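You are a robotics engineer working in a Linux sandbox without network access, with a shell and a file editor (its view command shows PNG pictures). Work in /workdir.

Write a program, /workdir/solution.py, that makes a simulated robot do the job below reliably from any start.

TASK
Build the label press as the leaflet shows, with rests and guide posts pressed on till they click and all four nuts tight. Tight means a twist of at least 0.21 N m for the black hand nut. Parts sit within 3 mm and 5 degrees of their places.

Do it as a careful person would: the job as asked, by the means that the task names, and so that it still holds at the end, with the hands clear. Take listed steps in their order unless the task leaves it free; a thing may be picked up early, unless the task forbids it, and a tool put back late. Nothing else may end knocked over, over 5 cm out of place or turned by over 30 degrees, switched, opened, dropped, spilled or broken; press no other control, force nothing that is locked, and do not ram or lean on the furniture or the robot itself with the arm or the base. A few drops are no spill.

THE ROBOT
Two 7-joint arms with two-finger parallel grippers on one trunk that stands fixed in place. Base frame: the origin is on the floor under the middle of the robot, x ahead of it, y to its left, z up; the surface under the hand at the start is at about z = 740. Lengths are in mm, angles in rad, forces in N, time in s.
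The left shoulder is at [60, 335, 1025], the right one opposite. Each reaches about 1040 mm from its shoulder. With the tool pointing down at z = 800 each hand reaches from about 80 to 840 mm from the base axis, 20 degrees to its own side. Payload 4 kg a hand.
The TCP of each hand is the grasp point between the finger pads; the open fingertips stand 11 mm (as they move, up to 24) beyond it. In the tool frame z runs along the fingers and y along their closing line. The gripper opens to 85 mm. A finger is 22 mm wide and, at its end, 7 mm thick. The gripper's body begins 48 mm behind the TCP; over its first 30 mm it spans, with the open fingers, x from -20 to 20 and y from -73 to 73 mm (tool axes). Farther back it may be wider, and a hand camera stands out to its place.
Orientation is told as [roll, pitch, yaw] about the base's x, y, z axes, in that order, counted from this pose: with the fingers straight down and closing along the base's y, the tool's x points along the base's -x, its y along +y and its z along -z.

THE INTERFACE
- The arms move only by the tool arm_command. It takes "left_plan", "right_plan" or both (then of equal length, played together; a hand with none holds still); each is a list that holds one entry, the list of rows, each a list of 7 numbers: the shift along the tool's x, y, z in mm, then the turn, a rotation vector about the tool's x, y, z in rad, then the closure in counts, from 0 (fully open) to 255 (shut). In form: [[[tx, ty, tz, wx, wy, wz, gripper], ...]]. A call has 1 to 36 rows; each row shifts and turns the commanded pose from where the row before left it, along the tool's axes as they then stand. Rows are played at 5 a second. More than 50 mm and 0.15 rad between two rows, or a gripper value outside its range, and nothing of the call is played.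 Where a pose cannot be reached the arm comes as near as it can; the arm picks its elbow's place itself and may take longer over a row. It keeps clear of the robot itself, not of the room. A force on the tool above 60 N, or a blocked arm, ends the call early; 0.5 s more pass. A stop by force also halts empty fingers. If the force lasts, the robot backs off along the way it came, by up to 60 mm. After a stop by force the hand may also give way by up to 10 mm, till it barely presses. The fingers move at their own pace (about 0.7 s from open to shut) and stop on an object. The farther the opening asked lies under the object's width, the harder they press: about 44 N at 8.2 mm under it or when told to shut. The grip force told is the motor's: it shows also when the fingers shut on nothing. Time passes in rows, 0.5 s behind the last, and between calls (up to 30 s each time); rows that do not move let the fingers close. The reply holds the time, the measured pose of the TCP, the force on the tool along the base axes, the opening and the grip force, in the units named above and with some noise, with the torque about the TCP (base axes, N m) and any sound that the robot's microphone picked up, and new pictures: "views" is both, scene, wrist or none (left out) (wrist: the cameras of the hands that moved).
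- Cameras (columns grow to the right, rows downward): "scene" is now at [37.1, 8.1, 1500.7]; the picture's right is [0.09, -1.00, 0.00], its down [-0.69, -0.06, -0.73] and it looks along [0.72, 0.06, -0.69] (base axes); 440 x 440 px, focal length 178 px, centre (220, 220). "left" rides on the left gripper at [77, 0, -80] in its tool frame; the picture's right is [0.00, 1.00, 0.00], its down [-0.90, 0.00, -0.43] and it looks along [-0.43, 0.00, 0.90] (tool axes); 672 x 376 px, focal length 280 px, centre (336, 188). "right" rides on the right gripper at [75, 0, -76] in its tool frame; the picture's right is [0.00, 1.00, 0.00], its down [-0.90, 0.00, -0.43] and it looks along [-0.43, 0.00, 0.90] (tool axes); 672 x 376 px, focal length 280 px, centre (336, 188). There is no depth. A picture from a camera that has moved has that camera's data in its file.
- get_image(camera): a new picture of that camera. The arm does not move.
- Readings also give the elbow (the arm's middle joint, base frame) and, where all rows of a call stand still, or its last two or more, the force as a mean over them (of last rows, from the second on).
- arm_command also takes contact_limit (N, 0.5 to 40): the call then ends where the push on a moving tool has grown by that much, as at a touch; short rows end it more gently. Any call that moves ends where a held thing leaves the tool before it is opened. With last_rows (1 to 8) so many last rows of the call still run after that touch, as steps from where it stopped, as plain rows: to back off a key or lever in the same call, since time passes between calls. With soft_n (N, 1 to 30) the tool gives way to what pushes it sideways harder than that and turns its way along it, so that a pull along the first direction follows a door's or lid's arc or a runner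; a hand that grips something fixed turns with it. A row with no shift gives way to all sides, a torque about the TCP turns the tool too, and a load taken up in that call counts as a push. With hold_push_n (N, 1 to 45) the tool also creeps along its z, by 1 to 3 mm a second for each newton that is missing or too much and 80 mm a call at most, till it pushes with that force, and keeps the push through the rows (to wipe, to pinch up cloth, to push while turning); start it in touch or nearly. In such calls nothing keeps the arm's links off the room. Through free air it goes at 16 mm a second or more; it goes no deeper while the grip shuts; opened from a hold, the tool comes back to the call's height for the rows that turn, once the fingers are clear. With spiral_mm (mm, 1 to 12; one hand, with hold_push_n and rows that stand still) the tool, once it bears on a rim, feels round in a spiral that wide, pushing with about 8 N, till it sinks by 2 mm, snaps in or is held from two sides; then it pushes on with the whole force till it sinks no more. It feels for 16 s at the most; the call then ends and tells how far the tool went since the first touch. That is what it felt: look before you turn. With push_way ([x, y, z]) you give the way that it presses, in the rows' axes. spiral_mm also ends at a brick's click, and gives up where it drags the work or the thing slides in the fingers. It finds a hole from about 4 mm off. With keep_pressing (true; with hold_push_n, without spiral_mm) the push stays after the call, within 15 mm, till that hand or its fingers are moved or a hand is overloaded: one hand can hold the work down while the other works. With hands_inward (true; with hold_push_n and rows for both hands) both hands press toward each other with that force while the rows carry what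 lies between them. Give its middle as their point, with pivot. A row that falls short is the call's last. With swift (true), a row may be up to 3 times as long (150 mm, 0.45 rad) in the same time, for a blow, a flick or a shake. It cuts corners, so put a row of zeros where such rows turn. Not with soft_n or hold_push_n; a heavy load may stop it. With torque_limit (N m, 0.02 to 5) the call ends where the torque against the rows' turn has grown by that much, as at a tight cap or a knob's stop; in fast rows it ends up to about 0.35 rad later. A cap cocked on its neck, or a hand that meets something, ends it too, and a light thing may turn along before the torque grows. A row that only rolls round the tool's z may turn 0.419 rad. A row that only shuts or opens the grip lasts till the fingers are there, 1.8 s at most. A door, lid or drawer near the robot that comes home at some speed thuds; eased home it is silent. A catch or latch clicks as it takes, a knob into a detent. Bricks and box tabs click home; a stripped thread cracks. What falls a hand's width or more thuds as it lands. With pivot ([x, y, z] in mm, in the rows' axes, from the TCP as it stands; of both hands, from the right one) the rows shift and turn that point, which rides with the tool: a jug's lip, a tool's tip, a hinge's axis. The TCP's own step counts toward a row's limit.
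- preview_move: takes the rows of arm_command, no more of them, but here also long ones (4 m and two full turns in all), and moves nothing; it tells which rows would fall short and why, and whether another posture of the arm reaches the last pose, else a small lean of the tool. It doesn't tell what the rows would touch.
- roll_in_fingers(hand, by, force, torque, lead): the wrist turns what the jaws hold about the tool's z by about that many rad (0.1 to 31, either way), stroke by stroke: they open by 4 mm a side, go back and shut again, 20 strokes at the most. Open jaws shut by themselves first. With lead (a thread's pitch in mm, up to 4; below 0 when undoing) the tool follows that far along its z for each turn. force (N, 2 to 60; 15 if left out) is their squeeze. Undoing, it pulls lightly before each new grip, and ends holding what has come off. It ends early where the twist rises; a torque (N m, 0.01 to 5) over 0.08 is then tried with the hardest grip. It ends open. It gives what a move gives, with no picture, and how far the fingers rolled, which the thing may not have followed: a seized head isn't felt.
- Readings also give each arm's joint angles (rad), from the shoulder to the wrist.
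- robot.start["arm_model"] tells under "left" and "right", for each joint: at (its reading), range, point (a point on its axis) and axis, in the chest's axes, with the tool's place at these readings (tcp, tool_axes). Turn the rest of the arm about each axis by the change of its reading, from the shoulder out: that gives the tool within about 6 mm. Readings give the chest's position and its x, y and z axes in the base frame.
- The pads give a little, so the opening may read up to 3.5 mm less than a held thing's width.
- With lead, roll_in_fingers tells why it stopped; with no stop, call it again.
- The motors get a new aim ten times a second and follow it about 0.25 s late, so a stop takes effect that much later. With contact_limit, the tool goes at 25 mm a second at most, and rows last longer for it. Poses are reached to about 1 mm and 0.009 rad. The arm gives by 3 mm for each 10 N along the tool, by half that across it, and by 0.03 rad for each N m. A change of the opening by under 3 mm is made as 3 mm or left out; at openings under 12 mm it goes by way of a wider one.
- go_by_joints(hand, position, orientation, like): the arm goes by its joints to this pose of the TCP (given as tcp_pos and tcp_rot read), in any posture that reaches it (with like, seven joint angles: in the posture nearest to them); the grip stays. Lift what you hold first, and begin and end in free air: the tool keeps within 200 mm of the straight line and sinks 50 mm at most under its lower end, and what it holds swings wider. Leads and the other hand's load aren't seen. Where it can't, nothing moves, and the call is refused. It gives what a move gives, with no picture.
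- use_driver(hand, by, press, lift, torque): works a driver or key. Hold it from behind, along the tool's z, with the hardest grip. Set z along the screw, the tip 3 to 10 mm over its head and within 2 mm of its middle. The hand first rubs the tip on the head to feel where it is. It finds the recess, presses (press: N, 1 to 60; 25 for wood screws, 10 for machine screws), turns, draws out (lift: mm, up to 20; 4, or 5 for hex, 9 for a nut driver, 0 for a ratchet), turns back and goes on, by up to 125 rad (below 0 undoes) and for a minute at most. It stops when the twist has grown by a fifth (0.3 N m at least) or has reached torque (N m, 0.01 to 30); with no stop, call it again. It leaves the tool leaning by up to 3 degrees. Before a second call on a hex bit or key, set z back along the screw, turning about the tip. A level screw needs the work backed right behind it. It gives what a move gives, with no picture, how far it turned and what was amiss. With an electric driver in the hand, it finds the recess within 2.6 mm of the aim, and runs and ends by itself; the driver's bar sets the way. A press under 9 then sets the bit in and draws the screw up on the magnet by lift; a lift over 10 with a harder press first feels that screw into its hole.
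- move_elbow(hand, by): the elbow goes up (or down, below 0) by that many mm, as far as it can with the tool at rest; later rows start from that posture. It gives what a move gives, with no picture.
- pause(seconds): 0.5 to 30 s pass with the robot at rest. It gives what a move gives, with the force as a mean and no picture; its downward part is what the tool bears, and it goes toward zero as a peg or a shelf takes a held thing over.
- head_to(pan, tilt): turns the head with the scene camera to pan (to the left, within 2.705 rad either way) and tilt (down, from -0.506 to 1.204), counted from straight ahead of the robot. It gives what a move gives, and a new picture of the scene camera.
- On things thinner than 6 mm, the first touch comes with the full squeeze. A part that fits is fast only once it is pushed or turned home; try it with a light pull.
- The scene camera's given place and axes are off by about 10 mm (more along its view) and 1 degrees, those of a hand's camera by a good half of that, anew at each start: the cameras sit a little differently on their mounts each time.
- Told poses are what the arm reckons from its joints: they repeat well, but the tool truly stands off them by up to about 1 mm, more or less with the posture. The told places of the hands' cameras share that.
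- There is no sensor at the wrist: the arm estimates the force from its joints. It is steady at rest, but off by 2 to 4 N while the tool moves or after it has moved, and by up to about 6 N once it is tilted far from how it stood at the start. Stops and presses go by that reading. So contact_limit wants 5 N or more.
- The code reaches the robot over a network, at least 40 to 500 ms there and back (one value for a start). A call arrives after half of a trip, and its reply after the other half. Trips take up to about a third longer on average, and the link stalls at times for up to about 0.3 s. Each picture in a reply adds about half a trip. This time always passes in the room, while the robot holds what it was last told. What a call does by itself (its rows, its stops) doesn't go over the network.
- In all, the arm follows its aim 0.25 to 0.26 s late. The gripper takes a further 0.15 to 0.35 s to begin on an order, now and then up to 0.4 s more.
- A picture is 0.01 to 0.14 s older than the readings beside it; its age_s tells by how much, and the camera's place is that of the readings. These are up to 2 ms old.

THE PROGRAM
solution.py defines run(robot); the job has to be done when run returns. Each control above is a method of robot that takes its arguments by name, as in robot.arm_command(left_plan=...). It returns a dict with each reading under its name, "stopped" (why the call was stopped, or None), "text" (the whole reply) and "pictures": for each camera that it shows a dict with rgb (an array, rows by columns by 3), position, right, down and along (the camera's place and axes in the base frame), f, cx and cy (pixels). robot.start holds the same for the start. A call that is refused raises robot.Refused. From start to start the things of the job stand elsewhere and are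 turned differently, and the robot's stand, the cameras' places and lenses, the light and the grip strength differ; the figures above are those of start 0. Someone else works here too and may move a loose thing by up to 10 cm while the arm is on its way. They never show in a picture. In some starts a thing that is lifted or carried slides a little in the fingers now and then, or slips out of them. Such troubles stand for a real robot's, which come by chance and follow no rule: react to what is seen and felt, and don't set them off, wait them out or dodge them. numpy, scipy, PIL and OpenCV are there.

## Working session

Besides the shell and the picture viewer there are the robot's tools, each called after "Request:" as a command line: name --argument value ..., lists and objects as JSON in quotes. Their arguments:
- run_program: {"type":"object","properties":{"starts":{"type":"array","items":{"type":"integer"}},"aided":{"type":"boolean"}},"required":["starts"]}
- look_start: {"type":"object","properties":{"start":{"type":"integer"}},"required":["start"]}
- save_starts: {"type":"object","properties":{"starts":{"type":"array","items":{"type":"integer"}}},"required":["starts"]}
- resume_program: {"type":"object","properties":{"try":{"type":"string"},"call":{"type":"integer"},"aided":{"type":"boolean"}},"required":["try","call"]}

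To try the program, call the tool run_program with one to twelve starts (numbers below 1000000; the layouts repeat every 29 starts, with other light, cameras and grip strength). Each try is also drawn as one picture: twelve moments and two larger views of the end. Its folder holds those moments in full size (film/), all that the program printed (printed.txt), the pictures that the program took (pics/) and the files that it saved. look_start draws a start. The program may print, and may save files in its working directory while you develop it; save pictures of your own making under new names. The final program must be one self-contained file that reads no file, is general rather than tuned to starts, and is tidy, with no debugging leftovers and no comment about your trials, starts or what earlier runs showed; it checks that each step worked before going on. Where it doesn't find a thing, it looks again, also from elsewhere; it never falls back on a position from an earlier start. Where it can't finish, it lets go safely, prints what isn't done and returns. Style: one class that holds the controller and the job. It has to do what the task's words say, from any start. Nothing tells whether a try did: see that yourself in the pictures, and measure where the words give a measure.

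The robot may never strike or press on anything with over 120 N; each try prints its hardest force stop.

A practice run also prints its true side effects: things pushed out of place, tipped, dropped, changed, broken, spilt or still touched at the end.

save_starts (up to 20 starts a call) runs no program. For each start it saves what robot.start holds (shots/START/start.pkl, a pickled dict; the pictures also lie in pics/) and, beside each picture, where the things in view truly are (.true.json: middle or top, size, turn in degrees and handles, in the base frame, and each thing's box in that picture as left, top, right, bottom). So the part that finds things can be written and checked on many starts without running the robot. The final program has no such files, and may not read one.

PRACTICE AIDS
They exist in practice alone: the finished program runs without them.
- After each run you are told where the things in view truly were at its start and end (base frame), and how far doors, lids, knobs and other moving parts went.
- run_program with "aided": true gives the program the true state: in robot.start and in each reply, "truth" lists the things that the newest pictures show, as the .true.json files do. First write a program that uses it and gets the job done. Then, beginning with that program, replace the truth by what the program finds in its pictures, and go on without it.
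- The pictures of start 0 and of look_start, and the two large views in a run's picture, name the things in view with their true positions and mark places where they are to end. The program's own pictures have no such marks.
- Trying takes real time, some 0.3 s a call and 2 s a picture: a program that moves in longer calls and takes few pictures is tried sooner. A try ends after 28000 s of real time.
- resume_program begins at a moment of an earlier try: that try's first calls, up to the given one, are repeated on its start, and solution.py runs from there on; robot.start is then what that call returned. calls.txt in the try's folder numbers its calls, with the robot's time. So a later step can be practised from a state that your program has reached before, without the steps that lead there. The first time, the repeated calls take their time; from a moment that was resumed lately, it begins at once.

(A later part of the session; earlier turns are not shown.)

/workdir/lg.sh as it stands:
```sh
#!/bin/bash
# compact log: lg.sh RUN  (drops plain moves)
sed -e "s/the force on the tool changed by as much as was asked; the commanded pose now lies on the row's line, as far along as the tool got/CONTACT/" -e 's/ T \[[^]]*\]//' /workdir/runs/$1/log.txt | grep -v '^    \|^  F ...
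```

Request:
run_program --starts '[1,2,3,4,5,6,7,9,10,11,12,14]'

```text
start 1: the program ran to its end; ended at 822 s after 361 calls; force stops 0; side effects: sp strip on the floor; picture: runs/016_start1/film.png
truly, at the start (base frame, mm): press board middle [766.0, 15.0, 776.0], turned -79.0 degrees; white platen middle [635.0, 258.0, 745.0], turned -80.0 degrees; hinge bar middle [864.0, -340.0, 759.0], turned -78.0 degrees; printing screen middle [797.0, 315.0, 750.0], turned -82.0 degrees; brass strip middle [574.0, 20.0, 745.0], turned -85.0 degrees; blue bearing block middle [719.0, -213.0, 750.0], turned -81.0 degrees; yellow bearing top middle [752.0, -328.0, 747.0], turned -84.0 degrees; blue bearing block middle [722.0, -272.0, 750.0], turned -83.0 degrees; yellow bearing top middle [726.0, -409.0, 747.0], turned -109.0 degrees; red rubber rest middle [655.0, 341.0, 746.0], turned -89.0 degrees; red rubber rest middle [568.0, 356.0, 746.0], turned -110.0 degrees; white guide post middle [569.0, 123.0, 755.0], turned -96.0 degrees; white guide post middle [549.0, -84.0, 755.0], turned -78.0 degrees; black hand nut middle [588.0, -212.0, 748.0], turned -76.0 degrees; black hand nut middle [648.0, -278.0, 748.0], turned -105.0 degrees; black hand nut middle [625.0, -332.0, 748.0], turned -121.0 degrees
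truly, at the end (base frame, mm): press board middle [591.0, 6.0, 775.0], turned -91.0 degrees; white platen middle [562.0, 5.0, 769.0], turned -91.0 degrees; hinge bar middle [864.0, -340.0, 759.0], turned -78.0 degrees; printing screen middle [797.0, 315.0, 750.0], turned -82.0 degrees; brass strip middle [464.0, -47.0, 5.0], turned 37.0 degrees; blue bearing block middle [677.0, 118.0, 776.0], turned -91.0 degrees; yellow bearing top middle [752.0, -328.0, 747.0], turned -84.0 degrees; blue bearing block middle [676.0, -107.0, 776.0], turned -90.0 degrees; yellow bearing top middle [726.0, -409.0, 747.0], turned -109.0 degrees; white guide post middle [522.0, 112.0, 779.0], turned -92.0 degrees; white guide post middle [520.0, -99.0, 779.0], turned -120.0 degrees; black hand nut middle [588.0, -212.0, 748.0], turned -76.0 degrees; black hand nut middle [648.0, -278.0, 748.0], turned -105.0 degrees; black hand nut middle [625.0, -332.0, 748.0], turned -121.0 degrees; black hand nut middle [558.0, -388.0, 748.0], turned -97.0 degrees; black ink tub middle [1130.0, -420.0, 779.0], turned -98.0 degrees
FAILED step 10 hinge bar RuntimeError('the hinge bar could not be picked up')

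start 2: the program ran to its end; ended at 871 s after 253 calls; force stops 0; side effects: none; picture: runs/016_start2/film.png
truly, at the start (base frame, mm): press board middle [773.0, 13.0, 776.0], turned -99.0 degrees; white platen middle [625.0, 247.0, 745.0], turned -88.0 degrees; hinge bar middle [848.0, -317.0, 759.0], turned -94.0 degrees; printing screen middle [796.0, 305.0, 750.0], turned -98.0 degrees; brass strip middle [563.0, -3.0, 745.0], turned -106.0 degrees; blue bearing block middle [723.0, -197.0, 750.0], turned -109.0 degrees; yellow bearing top middle [765.0, -323.0, 747.0], turned -109.0 degrees; blue bearing block middle [753.0, -258.0, 750.0], turned -70.0 degrees; yellow bearing top middle [745.0, -415.0, 747.0], turned -95.0 degrees; red rubber rest middle [651.0, 356.0, 746.0], turned -100.0 degrees; red rubber rest middle [591.0, 419.0, 746.0], turned -55.0 degrees; white guide post middle [597.0, 157.0, 755.0], turned -126.0 degrees; white guide post middle [602.0, -107.0, 755.0], turned -101.0 degrees; black hand nut middle [611.0, -178.0, 748.0], turned -93.0 degrees; black hand nut middle [666.0, -252.0, 748.0], turned -106.0 degrees; black hand nut middle [633.0, -325.0, 748.0], turned -69.0 degrees
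truly, at the end (base frame, mm): press board middle [602.0, 0.0, 776.0], turned -91.0 degrees; white platen middle [572.0, 0.0, 771.0], turned -91.0 degrees; hinge bar middle [674.0, 0.0, 799.0], turned -91.0 degrees; printing screen middle [796.0, 305.0, 750.0], turned -98.0 degrees; brass strip middle [548.0, 275.0, 745.0], turned -90.0 degrees; blue bearing block middle [686.0, -113.0, 776.0], turned -91.0 degrees; yellow bearing top middle [685.0, -113.0, 793.0], turned -91.0 degrees; yellow bearing top middle [688.0, 111.0, 793.0], turned -91.0 degrees; red rubber rest middle [508.0, 62.0, 772.0], turned -136.0 degrees; red rubber rest middle [506.0, -58.0, 772.0], turned -121.0 degrees; white guide post middle [530.0, -104.0, 781.0], turned -143.0 degrees; white guide post middle [533.0, 107.0, 781.0], turned -91.0 degrees; black hand nut middle [611.0, -178.0, 748.0], turned -93.0 degrees; black hand nut middle [666.0, -252.0, 748.0], turned -106.0 degrees; black hand nut middle [706.0, -113.0, 808.0], turned -92.0 degrees; black hand nut middle [560.0, -356.0, 748.0], turned -55.0 degrees
FAILED step 13 black hand nut RuntimeError('a nut would not come tight')

start 3: the program ran to its end; ended at 825 s after 253 calls; force stops 0; side effects: none; picture: runs/016_start3/film.png
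truly, at the start (base frame, mm): press board middle [741.0, 32.0, 776.0], turned -86.0 degrees; white platen middle [568.0, 248.0, 745.0], turned -98.0 degrees; hinge bar middle [895.0, -302.0, 759.0], turned -73.0 degrees; printing screen middle [784.0, 323.0, 750.0], turned -101.0 degrees; brass strip middle [552.0, -21.0, 745.0], turned -92.0 degrees; blue bearing block middle [756.0, -205.0, 750.0], turned -115.0 degrees; yellow bearing top middle [718.0, -328.0, 747.0], turned -95.0 degrees; blue bearing block middle [751.0, -276.0, 750.0], turned -102.0 degrees; red rubber rest middle [633.0, 361.0, 746.0], turned -65.0 degrees; red rubber rest middle [542.0, 372.0, 746.0], turned -77.0 degrees; white guide post middle [554.0, 112.0, 755.0], turned -72.0 degrees; white guide post middle [544.0, -163.0, 755.0], turned -61.0 degrees; black hand nut middle [665.0, -156.0, 748.0], turned -92.0 degrees; black hand nut middle [648.0, -245.0, 748.0], turned -106.0 degrees; black hand nut middle [559.0, -248.0, 748.0], turned -97.0 degrees
truly, at the end (base frame, mm): press board middle [600.0, 18.0, 776.0], turned -91.0 degrees; white platen middle [569.0, 18.0, 771.0], turned -91.0 degrees; hinge bar middle [672.0, 15.0, 799.0], turned -91.0 degrees; printing screen middle [784.0, 323.0, 750.0], turned -101.0 degrees; brass strip middle [539.0, -301.0, 745.0], turned -85.0 degrees; blue bearing block middle [683.0, -97.0, 776.0], turned -91.0 degrees; yellow bearing top middle [682.0, -97.0, 793.0], turned -91.0 degrees; yellow bearing top middle [687.0, 129.0, 793.0], turned -91.0 degrees; red rubber rest middle [506.0, 79.0, 772.0], turned -106.0 degrees; red rubber rest middle [504.0, -41.0, 772.0], turned -122.0 degrees; white guide post middle [531.0, 124.0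, 781.0], turned -74.0 degrees; white guide post middle [528.0, -87.0, 781.0], turned -60.0 degrees; black hand nut middle [665.0, -156.0, 748.0], turned -92.0 degrees; black hand nut middle [648.0, -245.0, 748.0], turned -106.0 degrees; black hand nut middle [704.0, -96.0, 808.0], turned -154.0 degrees; leaflet middle [1040.0, 127.0, 873.0], turned -96.0 degrees
FAILED step 13 black hand nut RuntimeError('a nut would not come tight')

start 4: the program ran to its end; ended at 1233 s after 339 calls; force stops 0; side effects: none; picture: runs/016_start4/film.png
truly, at the start (base frame, mm): press board middle [800.0, 19.0, 776.0], turned -96.0 degrees; white platen middle [585.0, 222.0, 745.0], turned -111.0 degrees; hinge bar middle [871.0, -330.0, 759.0], turned -87.0 degrees; printing screen middle [784.0, 298.0, 750.0], turned -92.0 degrees; brass strip middle [581.0, 22.0, 745.0], turned -90.0 degrees; blue bearing block middle [761.0, -219.0, 750.0], turned -89.0 degrees; yellow bearing top middle [759.0, -313.0, 747.0], turned -93.0 degrees; blue bearing block middle [716.0, -269.0, 750.0], turned -97.0 degrees; yellow bearing top middle [739.0, -393.0, 747.0], turned -62.0 degrees; red rubber rest middle [541.0, 306.0, 746.0], turned -79.0 degrees; red rubber rest middle [577.0, 362.0, 746.0], turned -83.0 degrees; white guide post middle [621.0, 134.0, 755.0], turned -81.0 degrees; white guide post middle [700.0, -175.0, 755.0], turned -94.0 degrees; black hand nut middle [645.0, -202.0, 748.0], turned -112.0 degrees; black hand nut middle [570.0, -215.0, 748.0], turned -117.0 degrees; black hand nut middle [543.0, -296.0, 748.0], turned -85.0 degrees
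truly, at the end (base frame, mm): press board middle [598.0, -1.0, 775.0], turned -90.0 degrees; hinge bar middle [670.0, 0.0, 798.0], turned -90.0 degrees; printing screen middle [587.0, 0.0, 787.0], turned -90.0 degrees; brass strip middle [665.0, -1.0, 801.0], turned -90.0 degrees; blue bearing block middle [683.0, 111.0, 776.0], turned -90.0 degrees; yellow bearing top middle [683.0, 111.0, 793.0], turned -90.0 degrees; blue bearing block middle [684.0, -113.0, 776.0], turned -90.0 degrees; yellow bearing top middle [683.0, -113.0, 793.0], turned 90.0 degrees; white guide post middle [528.0, -106.0, 779.0], turned -116.0 degrees; black hand nut middle [704.0, 111.0, 808.0], turned -114.0 degrees; black hand nut middle [704.0, -113.0, 808.0], turned -150.0 degrees; black hand nut middle [665.0, -55.0, 814.0], turned -85.0 degrees; black hand nut middle [701.0, 251.0, 751.0], turned -50.0 degrees; leaflet middle [1066.0, 14.0, 873.0], turned -85.0 degrees
FAILED step 18 black hand nut RuntimeError('the black hand nut was lost on the way')

start 5: the program ran to its end; ended at 1542 s after 369 calls; force stops 0; side effects: none; picture: runs/016_start5/film.png
truly, at the start (base frame, mm): press board middle [791.0, 25.0, 776.0], turned -93.0 degrees; white platen middle [590.0, 215.0, 745.0], turned -86.0 degrees; hinge bar middle [898.0, -270.0, 759.0], turned -104.0 degrees; printing screen middle [782.0, 291.0, 750.0], turned -97.0 degrees; brass strip middle [604.0, 14.0, 745.0], turned -82.0 degrees; blue bearing block middle [736.0, -188.0, 750.0], turned -100.0 degrees; yellow bearing top middle [787.0, -322.0, 747.0], turned -85.0 degrees; blue bearing block middle [764.0, -246.0, 750.0], turned -69.0 degrees; yellow bearing top middle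 [736.0, -423.0, 747.0], turned -64.0 degrees; red rubber rest middle [620.0, 312.0, 746.0], turned -77.0 degrees; red rubber rest middle [675.0, 435.0, 746.0], turned -91.0 degrees; white guide post middle [548.0, 106.0, 755.0], turned -72.0 degrees; white guide post middle [586.0, -121.0, 755.0], turned -66.0 degrees; black hand nut middle [629.0, -181.0, 748.0], turned -80.0 degrees; black hand nut middle [714.0, -316.0, 748.0], turned -78.0 degrees; black hand nut middle [580.0, -302.0, 748.0], turned -63.0 degrees
truly, at the end (base frame, mm): press board middle [601.0, -1.0, 776.0], turned -89.0 degrees; hinge bar middle [674.0, 1.0, 799.0], turned -89.0 degrees; printing screen middle [590.0, -1.0, 788.0], turned -89.0 degrees; brass strip middle [669.0, 0.0, 801.0], turned -89.0 degrees; blue bearing block middle [689.0, -112.0, 776.0], turned -89.0 degrees; yellow bearing top middle [684.0, 111.0, 793.0], turned -89.0 degrees; blue bearing block middle [685.0, 113.0, 776.0], turned -89.0 degrees; yellow bearing top middle [688.0, -111.0, 793.0], turned 91.0 degrees; white guide post middle [533.0, -108.0, 781.0], turned -86.0 degrees; white guide post middle [530.0, 103.0, 781.0], turned -34.0 degrees; black hand nut middle [709.0, -112.0, 808.0], turned -111.0 degrees; black hand nut middle [705.0, 112.0, 808.0], turned -68.0 degrees; black hand nut middle [668.0, 55.0, 814.0], turned -57.0 degrees; black hand nut middle [670.0, -55.0, 814.0], turned 132.0 degrees; leaflet middle [1080.0, -89.0, 873.0], turned -86.0 degrees
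done; calls 369 t 1541.10

start 6: the program ran to its end; ended at 211 s after 102 calls; force stops 0; side effects: sp rest1 is still touched; picture: runs/016_start6/film.png
truly, at the start (base frame, mm): press board middle [801.0, 1.0, 776.0], turned -86.0 degrees; white platen middle [566.0, 239.0, 745.0], turned -90.0 degrees; hinge bar middle [834.0, -302.0, 759.0], turned -98.0 degrees; printing screen middle [774.0, 293.0, 750.0], turned -90.0 degrees; brass strip middle [604.0, -40.0, 745.0], turned -57.0 degrees; blue bearing block middle [733.0, -174.0, 750.0], turned -99.0 degrees; yellow bearing top middle [726.0, -321.0, 747.0], turned -88.0 degrees; blue bearing block middle [734.0, -273.0, 750.0], turned -74.0 degrees; yellow bearing top middle [722.0, -410.0, 747.0], turned -75.0 degrees; red rubber rest middle [630.0, 304.0, 746.0], turned -116.0 degrees; red rubber rest middle [539.0, 344.0, 746.0], turned -86.0 degrees; white guide post middle [623.0, 181.0, 755.0], turned -105.0 degrees; white guide post middle [624.0, -137.0, 755.0], turned -63.0 degrees; black hand nut middle [638.0, -186.0, 748.0], turned -95.0 degrees; black hand nut middle [577.0, -220.0, 748.0], turned -120.0 degrees; black hand nut middle [594.0, -286.0, 748.0], turned -77.0 degrees
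truly, at the end (base frame, mm): press board middle [605.0, 9.0, 776.0], turned -90.0 degrees; white platen middle [575.0, 9.0, 771.0], turned -90.0 degrees; hinge bar middle [834.0, -302.0, 759.0], turned -98.0 degrees; printing screen middle [774.0, 293.0, 750.0], turned -90.0 degrees; brass strip middle [595.0, -474.0, 745.0], turned -91.0 degrees; blue bearing block middle [733.0, -174.0, 750.0], turned -99.0 degrees; yellow bearing top middle [726.0, -321.0, 747.0], turned -88.0 degrees; blue bearing block middle [734.0, -273.0, 750.0], turned -74.0 degrees; yellow bearing top middle [722.0, -410.0, 747.0], turned -75.0 degrees; red rubber rest middle [510.0, 68.0, 792.0], turned -115.0 degrees; white guide post middle [623.0, 181.0, 755.0], turned -105.0 degrees; white guide post middle [695.0, -225.0, 755.0], turned -57.0 degrees; black hand nut middle [638.0, -186.0, 748.0], turned -95.0 degrees; black hand nut middle [577.0, -220.0, 748.0], turned -120.0 degrees; black hand nut middle [594.0, -286.0, 748.0], turned -77.0 degrees; black hand nut middle [581.0, -349.0, 748.0], turned -124.0 degrees
FAILED step 4 red rubber rest RuntimeError('the red rubber rest is not in the fingers as it should be')

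start 7: the program ran to its end; ended at 273 s after 110 calls; force stops 0; side effects: sp rest0 is still touched; picture: runs/016_start7/film.png
truly, at the start (base frame, mm): press board middle [747.0, 36.0, 776.0], turned -89.0 degrees; white platen middle [624.0, 258.0, 745.0], turned -96.0 degrees; hinge bar middle [841.0, -273.0, 759.0], turned -99.0 degrees; printing screen middle [783.0, 322.0, 750.0], turned -89.0 degrees; brass strip middle [552.0, 27.0, 745.0], turned -84.0 degrees; blue bearing block middle [752.0, -201.0, 750.0], turned -74.0 degrees; yellow bearing top middle [732.0, -336.0, 747.0], turned -84.0 degrees; blue bearing block middle [733.0, -261.0, 750.0], turned -74.0 degrees; yellow bearing top middle [730.0, -429.0, 747.0], turned -82.0 degrees; red rubber rest middle [556.0, 333.0, 746.0], turned -115.0 degrees; red rubber rest middle [618.0, 404.0, 746.0], turned -67.0 degrees; white guide post middle [575.0, 174.0, 755.0], turned -80.0 degrees; white guide post middle [664.0, -156.0, 755.0], turned -73.0 degrees; black hand nut middle [599.0, -222.0, 748.0], turned -60.0 degrees; black hand nut middle [655.0, -224.0, 748.0], turned -78.0 degrees; black hand nut middle [573.0, -312.0, 748.0], turned -106.0 degrees
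truly, at the end (base frame, mm): press board middle [594.0, 12.0, 775.0], turned -92.0 degrees; white platen middle [564.0, 12.0, 769.0], turned -92.0 degrees; hinge bar middle [841.0, -273.0, 759.0], turned -99.0 degrees; printing screen middle [783.0, 322.0, 750.0], turned -89.0 degrees; brass strip middle [546.0, 475.0, 745.0], turned 90.0 degrees; blue bearing block middle [752.0, -201.0, 750.0], turned -74.0 degrees; yellow bearing top middle [732.0, -336.0, 747.0], turned -84.0 degrees; blue bearing block middle [733.0, -261.0, 750.0], turned -74.0 degrees; yellow bearing top middle [730.0, -429.0, 747.0], turned -82.0 degrees; red rubber rest middle [501.0, 68.0, 787.0], turned -136.0 degrees; white guide post middle [575.0, 174.0, 755.0], turned -80.0 degrees; white guide post middle [757.0, -158.0, 755.0], turned -58.0 degrees; black hand nut middle [599.0, -222.0, 748.0], turned -60.0 degrees; black hand nut middle [655.0, -224.0, 748.0], turned -78.0 degrees; black hand nut middle [573.0, -312.0, 748.0], turned -106.0 degrees; black hand nut middle [606.0, -423.0, 748.0], turned -113.0 degrees
FAILED step 4 red rubber rest RuntimeError('the red rubber rest would not go on')

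start 9: the program ran to its end; ended at 449 s after 201 calls; force stops 0; side effects: none; picture: runs/016_start9/film.png
truly, at the start (base frame, mm): press board middle [773.0, 11.0, 776.0], turned -103.0 degrees; white platen middle [626.0, 268.0, 745.0], turned -108.0 degrees; hinge bar middle [860.0, -326.0, 759.0], turned -97.0 degrees; printing screen middle [798.0, 332.0, 750.0], turned -98.0 degrees; brass strip middle [547.0, -21.0, 745.0], turned -91.0 degrees; blue bearing block middle [752.0, -185.0, 750.0], turned -83.0 degrees; yellow bearing top middle [762.0, -294.0, 747.0], turned -89.0 degrees; blue bearing block middle [765.0, -231.0, 750.0], turned -84.0 degrees; yellow bearing top middle [716.0, -367.0, 747.0], turned -50.0 degrees; red rubber rest middle [622.0, 358.0, 746.0], turned -79.0 degrees; red rubber rest middle [541.0, 290.0, 746.0], turned -96.0 degrees; white guide post middle [574.0, 82.0, 755.0], turned -100.0 degrees; white guide post middle [654.0, -177.0, 755.0], turned -107.0 degrees; black hand nut middle [568.0, -179.0, 748.0], turned -91.0 degrees; black hand nut middle [607.0, -278.0, 748.0], turned -90.0 degrees; black hand nut middle [598.0, -338.0, 748.0], turned -120.0 degrees
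truly, at the end (base frame, mm): press board middle [595.0, 4.0, 775.0], turned -93.0 degrees; white platen middle [566.0, 5.0, 769.0], turned -93.0 degrees; hinge bar middle [668.0, 0.0, 798.0], turned -93.0 degrees; printing screen middle [798.0, 332.0, 750.0], turned -98.0 degrees; brass strip middle [544.0, -450.0, 745.0], turned 90.0 degrees; blue bearing block middle [676.0, -113.0, 776.0], turned -93.0 degrees; yellow bearing top middle [762.0, -294.0, 747.0], turned -89.0 degrees; blue bearing block middle [686.0, 112.0, 776.0], turned -93.0 degrees; yellow bearing top middle [707.0, -215.0, 747.0], turned -7.0 degrees; red rubber rest middle [498.0, -52.0, 770.0], turned -150.0 degrees; white guide post middle [521.0, -99.0, 779.0], turned -121.0 degrees; white guide post middle [530.0, 112.0, 779.0], turned -84.0 degrees; black hand nut middle [568.0, -179.0, 748.0], turned -91.0 degrees; black hand nut middle [607.0, -278.0, 748.0], turned -90.0 degrees; black hand nut middle [598.0, -338.0, 748.0], turned -120.0 degrees; leaflet middle [1087.0, -57.0, 873.0], turned -85.0 degrees
FAILED step 11 yellow bearing top RuntimeError('the yellow bearing top was lost on the way')

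start 10: the program ran to its end; ended at 182 s after 77 calls; force stops 0; side effects: none; picture: runs/016_start10/film.png
truly, at the start (base frame, mm): press board middle [760.0, 3.0, 776.0], turned -88.0 degrees; white platen middle [576.0, 235.0, 745.0], turned -76.0 degrees; hinge bar middle [851.0, -324.0, 759.0], turned -93.0 degrees; printing screen middle [791.0, 276.0, 750.0], turned -77.0 degrees; brass strip middle [542.0, 23.0, 745.0], turned -92.0 degrees; blue bearing block middle [766.0, -187.0, 750.0], turned -108.0 degrees; yellow bearing top middle [719.0, -340.0, 747.0], turned -93.0 degrees; blue bearing block middle [752.0, -274.0, 750.0], turned -100.0 degrees; yellow bearing top middle [728.0, -394.0, 747.0], turned -76.0 degrees; red rubber rest middle [581.0, 331.0, 746.0], turned -81.0 degrees; red rubber rest middle [641.0, 390.0, 746.0], turned -68.0 degrees; white guide post middle [565.0, 133.0, 755.0], turned -117.0 degrees; white guide post middle [566.0, -188.0, 755.0], turned -112.0 degrees; black hand nut middle [676.0, -180.0, 748.0], turned -99.0 degrees; black hand nut middle [668.0, -288.0, 748.0], turned -69.0 degrees; black hand nut middle [588.0, -315.0, 748.0], turned -57.0 degrees
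truly, at the end (base frame, mm): press board middle [604.0, 0.0, 776.0], turned -90.0 degrees; white platen middle [576.0, 233.0, 745.0], turned -78.0 degrees; hinge bar middle [851.0, -324.0, 759.0], turned -93.0 degrees; printing screen middle [791.0, 276.0, 750.0], turned -77.0 degrees; brass strip middle [546.0, 451.0, 745.0], turned 90.0 degrees; blue bearing block middle [766.0, -187.0, 750.0], turned -108.0 degrees; yellow bearing top middle [719.0, -340.0, 747.0], turned -93.0 degrees; blue bearing block middle [752.0, -274.0, 750.0], turned -100.0 degrees; yellow bearing top middle [728.0, -394.0, 747.0], turned -76.0 degrees; red rubber rest middle [581.0, 331.0, 746.0], turned -81.0 degrees; white guide post middle [647.0, 274.0, 755.0], turned -102.0 degrees; white guide post middle [566.0, -188.0, 755.0], turned -112.0 degrees; black hand nut middle [676.0, -180.0, 748.0], turned -99.0 degrees; black hand nut middle [668.0, -288.0, 748.0], turned -69.0 degrees; black hand nut middle [588.0, -315.0, 748.0], turned -57.0 degrees; black hand nut middle [605.0, -398.0, 748.0], turned -85.0 degrees
FAILED step 3 white platen RuntimeError('the white platen was lost on the way')

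start 11: the program ran to its end; ended at 1460 s after 372 calls; force stops 0; side effects: none; picture: runs/016_start11/film.png
truly, at the start (base frame, mm): press board middle [769.0, 0.0, 776.0], turned -86.0 degrees; white platen middle [595.0, 249.0, 745.0], turned -65.0 degrees; hinge bar middle [855.0, -322.0, 759.0], turned -92.0 degrees; printing screen middle [785.0, 339.0, 750.0], turned -79.0 degrees; brass strip middle [545.0, -34.0, 745.0], turned -89.0 degrees; blue bearing block middle [731.0, -208.0, 750.0], turned -67.0 degrees; yellow bearing top middle [721.0, -331.0, 747.0], turned -89.0 degrees; blue bearing block middle [761.0, -271.0, 750.0], turned -70.0 degrees; yellow bearing top middle [760.0, -421.0, 747.0], turned -101.0 degrees; red rubber rest middle [562.0, 366.0, 746.0], turned -106.0 degrees; red rubber rest middle [575.0, 421.0, 746.0], turned -105.0 degrees; white guide post middle [609.0, 75.0, 755.0], turned -82.0 degrees; white guide post middle [566.0, -137.0, 755.0], turned -108.0 degrees; black hand nut middle [654.0, -216.0, 748.0], turned -84.0 degrees; black hand nut middle [602.0, -244.0, 748.0], turned -107.0 degrees; black hand nut middle [593.0, -345.0, 748.0], turned -91.0 degrees
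truly, at the end (base frame, mm): press board middle [598.0, 2.0, 775.0], turned -90.0 degrees; hinge bar middle [669.0, 1.0, 798.0], turned -90.0 degrees; printing screen middle [586.0, 2.0, 787.0], turned -90.0 degrees; brass strip middle [665.0, 2.0, 801.0], turned -90.0 degrees; blue bearing block middle [683.0, 114.0, 776.0], turned -90.0 degrees; yellow bearing top middle [682.0, 113.0, 793.0], turned -90.0 degrees; blue bearing block middle [682.0, -110.0, 776.0], turned -90.0 degrees; yellow bearing top middle [682.0, -110.0, 793.0], turned -90.0 degrees; white guide post middle [527.0, -104.0, 779.0], turned -97.0 degrees; white guide post middle [528.0, 107.0, 779.0], turned -78.0 degrees; black hand nut middle [703.0, 114.0, 808.0], turned -91.0 degrees; black hand nut middle [664.0, -54.0, 813.0], turned -121.0 degrees; black hand nut middle [703.0, -110.0, 808.0], turned -106.0 degrees; black hand nut middle [664.0, 56.0, 813.0], turned -77.0 degrees; leaflet middle [1079.0, -30.0, 873.0], turned -94.0 degrees
done; calls 372 t 1459.50

start 12: the program ran to its end; ended at 406 s after 180 calls; force stops 0; side effects: none; picture: runs/016_start12/film.png
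truly, at the start (base frame, mm): press board middle [788.0, 5.0, 776.0], turned -90.0 degrees; white platen middle [597.0, 261.0, 745.0], turned -84.0 degrees; hinge bar middle [842.0, -277.0, 759.0], turned -88.0 degrees; printing screen middle [789.0, 302.0, 750.0], turned -92.0 degrees; brass strip middle [604.0, -35.0, 745.0], turned -72.0 degrees; blue bearing block middle [730.0, -195.0, 750.0], turned -114.0 degrees; yellow bearing top middle [759.0, -324.0, 747.0], turned -79.0 degrees; blue bearing block middle [729.0, -264.0, 750.0], turned -87.0 degrees; yellow bearing top middle [716.0, -380.0, 747.0], turned -74.0 degrees; red rubber rest middle [658.0, 238.0, 746.0], turned -120.0 degrees; red rubber rest middle [587.0, 372.0, 746.0], turned -89.0 degrees; white guide post middle [659.0, 185.0, 755.0], turned -79.0 degrees; white guide post middle [650.0, -164.0, 755.0], turned -109.0 degrees; black hand nut middle [600.0, -199.0, 748.0], turned -71.0 degrees; black hand nut middle [650.0, -274.0, 748.0], turned -108.0 degrees; black hand nut middle [560.0, -314.0, 748.0], turned -95.0 degrees
truly, at the end (base frame, mm): press board middle [595.0, 9.0, 775.0], turned -91.0 degrees; white platen middle [565.0, 10.0, 769.0], turned -91.0 degrees; hinge bar middle [665.0, 6.0, 798.0], turned -91.0 degrees; printing screen middle [789.0, 302.0, 750.0], turned -92.0 degrees; brass strip middle [545.0, -450.0, 745.0], turned 90.0 degrees; blue bearing block middle [678.0, -104.0, 776.0], turned -91.0 degrees; yellow bearing top middle [792.0, -346.0, 747.0], turned 112.0 degrees; blue bearing block middle [680.0, 121.0, 776.0], turned -91.0 degrees; yellow bearing top middle [716.0, -380.0, 747.0], turned -74.0 degrees; red rubber rest middle [499.0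, -49.0, 770.0], turned -151.0 degrees; white guide post middle [523.0, -95.0, 779.0], turned -108.0 degrees; white guide post middle [526.0, 116.0, 779.0], turned -81.0 degrees; black hand nut middle [600.0, -199.0, 748.0], turned -71.0 degrees; black hand nut middle [650.0, -274.0, 748.0], turned -108.0 degrees; black hand nut middle [560.0, -314.0, 748.0], turned -95.0 degrees; black hand nut middle [624.0, -423.0, 748.0], turned -98.0 degrees
FAILED step 11 yellow bearing top RuntimeError('the yellow bearing top was lost on the way')

start 14: the program ran to its end; ended at 564 s after 214 calls; force stops 0; side effects: none; picture: runs/016_start14/film.png
truly, at the start (base frame, mm): press board middle [751.0, -7.0, 776.0], turned -80.0 degrees; white platen middle [612.0, 230.0, 745.0], turned -98.0 degrees; hinge bar middle [856.0, -334.0, 759.0], turned -86.0 degrees; printing screen middle [787.0, 316.0, 750.0], turned -91.0 degrees; brass strip middle [553.0, -10.0, 745.0], turned -79.0 degrees; blue bearing block middle [750.0, -215.0, 750.0], turned -92.0 degrees; yellow bearing top middle [758.0, -314.0, 747.0], turned -80.0 degrees; blue bearing block middle [739.0, -258.0, 750.0], turned -84.0 degrees; yellow bearing top middle [727.0, -421.0, 747.0], turned -89.0 degrees; red rubber rest middle [636.0, 326.0, 746.0], turned -82.0 degrees; red rubber rest middle [639.0, 411.0, 746.0], turned -99.0 degrees; white guide post middle [551.0, 130.0, 755.0], turned -92.0 degrees; white guide post middle [682.0, -211.0, 755.0], turned -81.0 degrees; black hand nut middle [599.0, -212.0, 748.0], turned -67.0 degrees; black hand nut middle [620.0, -264.0, 748.0], turned -83.0 degrees; black hand nut middle [651.0, -316.0, 748.0], turned -81.0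 degrees
truly, at the end (base frame, mm): press board middle [599.0, 8.0, 776.0], turned -88.0 degrees; white platen middle [570.0, 7.0, 771.0], turned -88.0 degrees; hinge bar middle [671.0, 11.0, 799.0], turned -88.0 degrees; printing screen middle [787.0, 316.0, 750.0], turned -91.0 degrees; brass strip middle [545.0, 349.0, 745.0], turned 90.0 degrees; blue bearing block middle [680.0, 123.0, 776.0], turned -88.0 degrees; yellow bearing top middle [688.0, -101.0, 793.0], turned -88.0 degrees; blue bearing block middle [689.0, -101.0, 776.0], turned -88.0 degrees; yellow bearing top middle [680.0, 122.0, 793.0], turned -88.0 degrees; red rubber rest middle [506.0, -56.0, 772.0], turned -149.0 degrees; white guide post middle [533.0, -100.0, 781.0], turned -88.0 degrees; black hand nut middle [599.0, -212.0, 748.0], turned -67.0 degrees; black hand nut middle [620.0, -264.0, 748.0], turned -83.0 degrees; black hand nut middle [651.0, -316.0, 748.0], turned -81.0 degrees; black hand nut middle [587.0, -397.0, 748.0], turned -105.0 degrees; leaflet middle [1076.0, 40.0, 873.0], turned -84.0 degrees
FAILED step 12 yellow bearing top RuntimeError('the yellow bearing top does not sit in its place')
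```

```bash
cd /workdir; cat > sm.sh <<'EOF'
#!/bin/bash
# sm.sh RUN : one line per step
./lg.sh $1 | awk '/^===/{printf "\n%s %s:",$3,$5; } /^pick /{printf " [%s %s]",$3,$(NF-9)} /^picked False/{printf " MISS"} /  held/{s=$0; sub(/.*moved /,"",s); sub(/\].*/,"]",s); gsub(/ +/," ",s); printf " h%s",s} /lowered/{printf " L%s",$3} /^felt/{printf " F%s",$2} /^rolled/{printf " R%s%s",$2,substr($3,1,1)} /^check/{s=$0; sub(/^check [a-z ]*/,"",s); sub(/\].*/,"]",s); gsub(/ +/," ",s); printf " C%s",s} /  board </{b=$2" "$3} /heard/{s=$0; sub(/.*heard: /,"",s); printf " <%s>",substr(s,1,5)} /FAILED/{printf " FAILED"} /^check/{printf " B%s",b} END{print ""}'
EOF
chmod +x sm.sh; for s in 1 5 11; do echo "#### $s"; ./sm.sh 016_start$s | cut -c1-330; done
```

```text
#### 1

0 ready:
1 after:
2 after: [guide right] h[ 0.11 -0.04 -0.23] L-0.36 [guide right] h[-0.01 0.18 -0.4 ] L-0.43 <thud> <thud>
3 platen: [platen left] h[ 0.14 0.59 -3.57] L2.47 F2.57 h[ 0.17 -0.08 -2.02] h[-0.29 -0.28 -0.17] L0.37 C0.90 [ 0.7 0.08 -0.01] B<600.8 4.1
4 rubber: [rubber left] h[-0.39 -0.15 0.01] L4.48 <snap > F-2.72 C0.84 [-0.71 -0.66 -0.36] B<600.3 3.8
5 rubber: [rubber left] h[ 0.93 0.21 -0.13] L0.98 <snap > F-2.52 C0.72 [-1.46 0.8 0.1 ] B<595.8 4.5
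6 guide: [guide right] h[ 0.21 -1.1 -0.12] L11.80 F-5.00 h[-0.58 -0. 0.61] L7.38 <snap > F-4.62 C0.99 [-0.8 -0.42 -1.3 ] B<594.2 3.2
7 guide: [guide left] h[-0.1 0.57 -0.06] L1.82 F1.72 h[-0.11 -0.08 -0.13] L1.05 F1.25 h[-0.04 0.31 -0.06] L12.21 <snap > F-0.49 C0.96 [-0.55 0.68 -0.5 ] B<592.9 5.8
8 bearing: [bearing right] h[-0.25 -0.34 -0.49] L1.94 C0.92 [-0.1 1.37 1.01] B<591.1 5.4
9 bearing: [bearing right] h[-0.44 -0.05 -0.68] L45.48 F0.38 C1.00 [ 0.25 -0.63 -0.88] B<591.6 5.6
10 bar: [bar right] MISS [bar right] MISS [bar right] MISS [bar right] MISS [bar right] MISS [bar right] MISS [bar right] MISS [bar right] MISS FAILED
#### 5

0 ready:
1 after:
2 after: [guide left] h[-0.1 0.47 -0.05] L-0.06 [strip left] h[-0.78 0.47 -0.31] L-0.35 [guide left] h[-0.32 -0.73 0.08] L0.30
3 platen: [platen right] h[-0.32 -0.29 -0.94] L1.00 C0.97 [ 0.16 0.24 -0.58] B<605.4 0.0
4 rubber: [rubber left] h[ 0.02 -1.06 -0.34] L1.17 <snap > F-0.43 C0.86 [-0.98 -0.54 -0.13] B<603.9 1.2
5 rubber: [rubber left] h[ 0.32 -0.54 -0.28] L-0.14 <snap > F-1.54 C0.85 [-1.08 -0.15 -0.03] B<602.0 1.0
6 guide: [guide right] h[-0.21 -0.11 -0.18] L2.13 <snap > F-0.47 C0.97 [-0.6 0.07 0.04] B<601.6 -2.0
7 guide: [guide left] h[-0.06 -1.14 0.25] L12.24 <snap > F0.54 C0.88 [-0.61 0.56 -0.67] B<600.3 -1.8
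8 bearing: [bearing right] h[-0.46 -0.26 -1.08] L1.39 C1.00 [0.96 1.16 0.62] B<601.0 -2.3
9 bearing: [bearing right] h[-0.3 -0.55 -0.64] L46.82 F1.92 C1.00 [ 1.3 -0.8 0.26] B<600.7 -1.2
10 bar: [bar right] h[-0.7 0.26 -1.42] L-0.61 C0.95 [-0.82 -0.03 -1.36] B<602.0 -1.8
11 bearing: [bearing right] h[-0.39 0.63 -0.57] L-0.19 C0.95 [ 1.02 -0.03 -0.55] B<600.3 -2.4
12 bearing: [bearing right] h[-1.07 0.62 -1.03] L-0.48 C0.96 [-0.11 0.52 -1. ] B<601.1 -1.6
13 hand: [hand right] h[-0.49 -0.27 -0.45] L1.15 R15.53F R15.18F R7.33T R0.28T C0.86 [-0.59 -0.31 -0.6 ] B<601.3 -2.3
14 hand: [hand right] h[-0.1 -0.54 0.09] L-0.50 [hand left] h[-0.42 -0.14 -0.01] L3.06 R15.36F R15.36F R7.05T R0.04T C0.91 [ 0.72 0.64 -1.45] B<601.3 -3.5
15 screen: [screen left] h[-0.07 -0.88 -0.05] L-0.08 C0.95 [0.32 0.11 0.32] B<601.6 -2.2
16 strip: [strip left] h[ 0.59 -1.1 -0.24] L0.07 C1.00 [ 0.22 -1.16 0.12] B<601.0 -2.7
17 hand: [hand right] h[-0.46 0.35 -0.23] L3.81 R15.53F R15.36F R10.38T R0.02T C0.96 [-1.2 -0.3 -0.93] B<601.4 -2.4
18 hand: [hand right] h[-0.27 0.74 -0.25] L-0.36 [hand left] h[-0.68 -0.14 -0.13] L5.29 R15.36F R15.18F R7.16T R0.02T C0.94 [-0.93 0.4 -0.05] B<600.8 -1.9
#### 11

0 ready:
1 after:
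2 after: [strip right] h[-1.3 0.54 -1.16] L-0.99 [guide left] h[-0.32 0.21 -0.27] L-0.39 [guide left] h[ 0.08 0.59 -0.15] L-0.24
3 platen: [platen left] h[-0.41 1.12 -0.12] L1.35 C0.97 [0.69 0.56 0.85] B<604.9 -0.1
4 rubber: [rubber left] h[-0.41 0.24 -0.02] L1.97 <snap > F-1.83 C0.82 [-1.6 0.28 -0.03] B<605.4 0.4
5 rubber: [rubber left] h[-0.6 1.68 -0.05] L1.17 <snap > F-2.83 C0.69 [-1.16 0.25 -0.17] B<600.9 1.7
6 guide: [guide right] h[ 0.13 0.4 -0.5 ] L2.42 F2.22 h[-0.21 -0.11 -0.24] L12.46 <snap > F0.56 C0.91 [-0.42 0.05 0.12] B<596.6 0.1
7 guide: [guide left] h[-0.57 0.72 -0.06] L1.21 <snap > F-0.19 C0.95 [-0.97 0.45 -0.83] B<599.9 1.7
8 bearing: [bearing right] h[-0.41 0.35 -0.35] L1.37 C0.97 [-0.79 0.59 -0.63] B<597.9 2.4
9 bearing: [bearing right] h[-0.19 0.26 -0.46] L-0.04 C0.96 [-0.1 0.44 -0.98] B<598.7 2.3
10 bar: [bar right] h[-0.55 0.1 -0.8 ] L0.19 C0.93 [-0.87 -0.12 -2.05] B<599.3 2.6
11 bearing: [bearing right] h[-0.04 0.26 -0.93] L0.60 C0.96 [ 0.89 -0.37 -0.74] B<596.8 2.4
12 bearing: [bearing right] h[-0.32 0.25 -0.76] L-0.23 C0.99 [1.09 0.54 0.49] B<597.2 2.2
13 hand: [hand right] h[-0.23 0.51 -0.55] L3.10 R15.53F R15.18F R7.33T R0.02T C0.91 [-0.21 -0.27 -1.2 ] B<598.3 2.2
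14 hand: [hand left] h[ 0.72 -0.6 -0.48] L-0.40 [hand left] h[-0.07 0.13 -0.33] L4.51 R15.53F R15.36F R6.88T R0.51T C0.88 [ 0.49 -0.11 0.44] B<599.3 1.7
15 screen: [screen left] h[ 0.1 1.3 -0.28] L14.22 F-1.28 C0.95 [-0.98 0.37 0.19] B<600.4 2.1
16 strip: [strip right] h[ 0.63 0.42 -0.59] L-0.43 C0.99 [0.3 0.01 1.04] B<597.1 2.8
17 hand: [hand right] h[ 0.01 0.32 -0.4 ] L4.82 R15.36F R15.36F R7.33T R0.02T C0.95 [-0.95 -0.46 -0.46] B<597.1 2.6
18 hand: [hand right] h[ 0.05 1.07 -0.33] L-0.60 [hand left] h[-0.11 1.15 -0.43] L4.45 R15.36F R15.01F R7.61T R0.02T C0.95 [-1.18 0.34 -0.96] B<598.9 1.3
```

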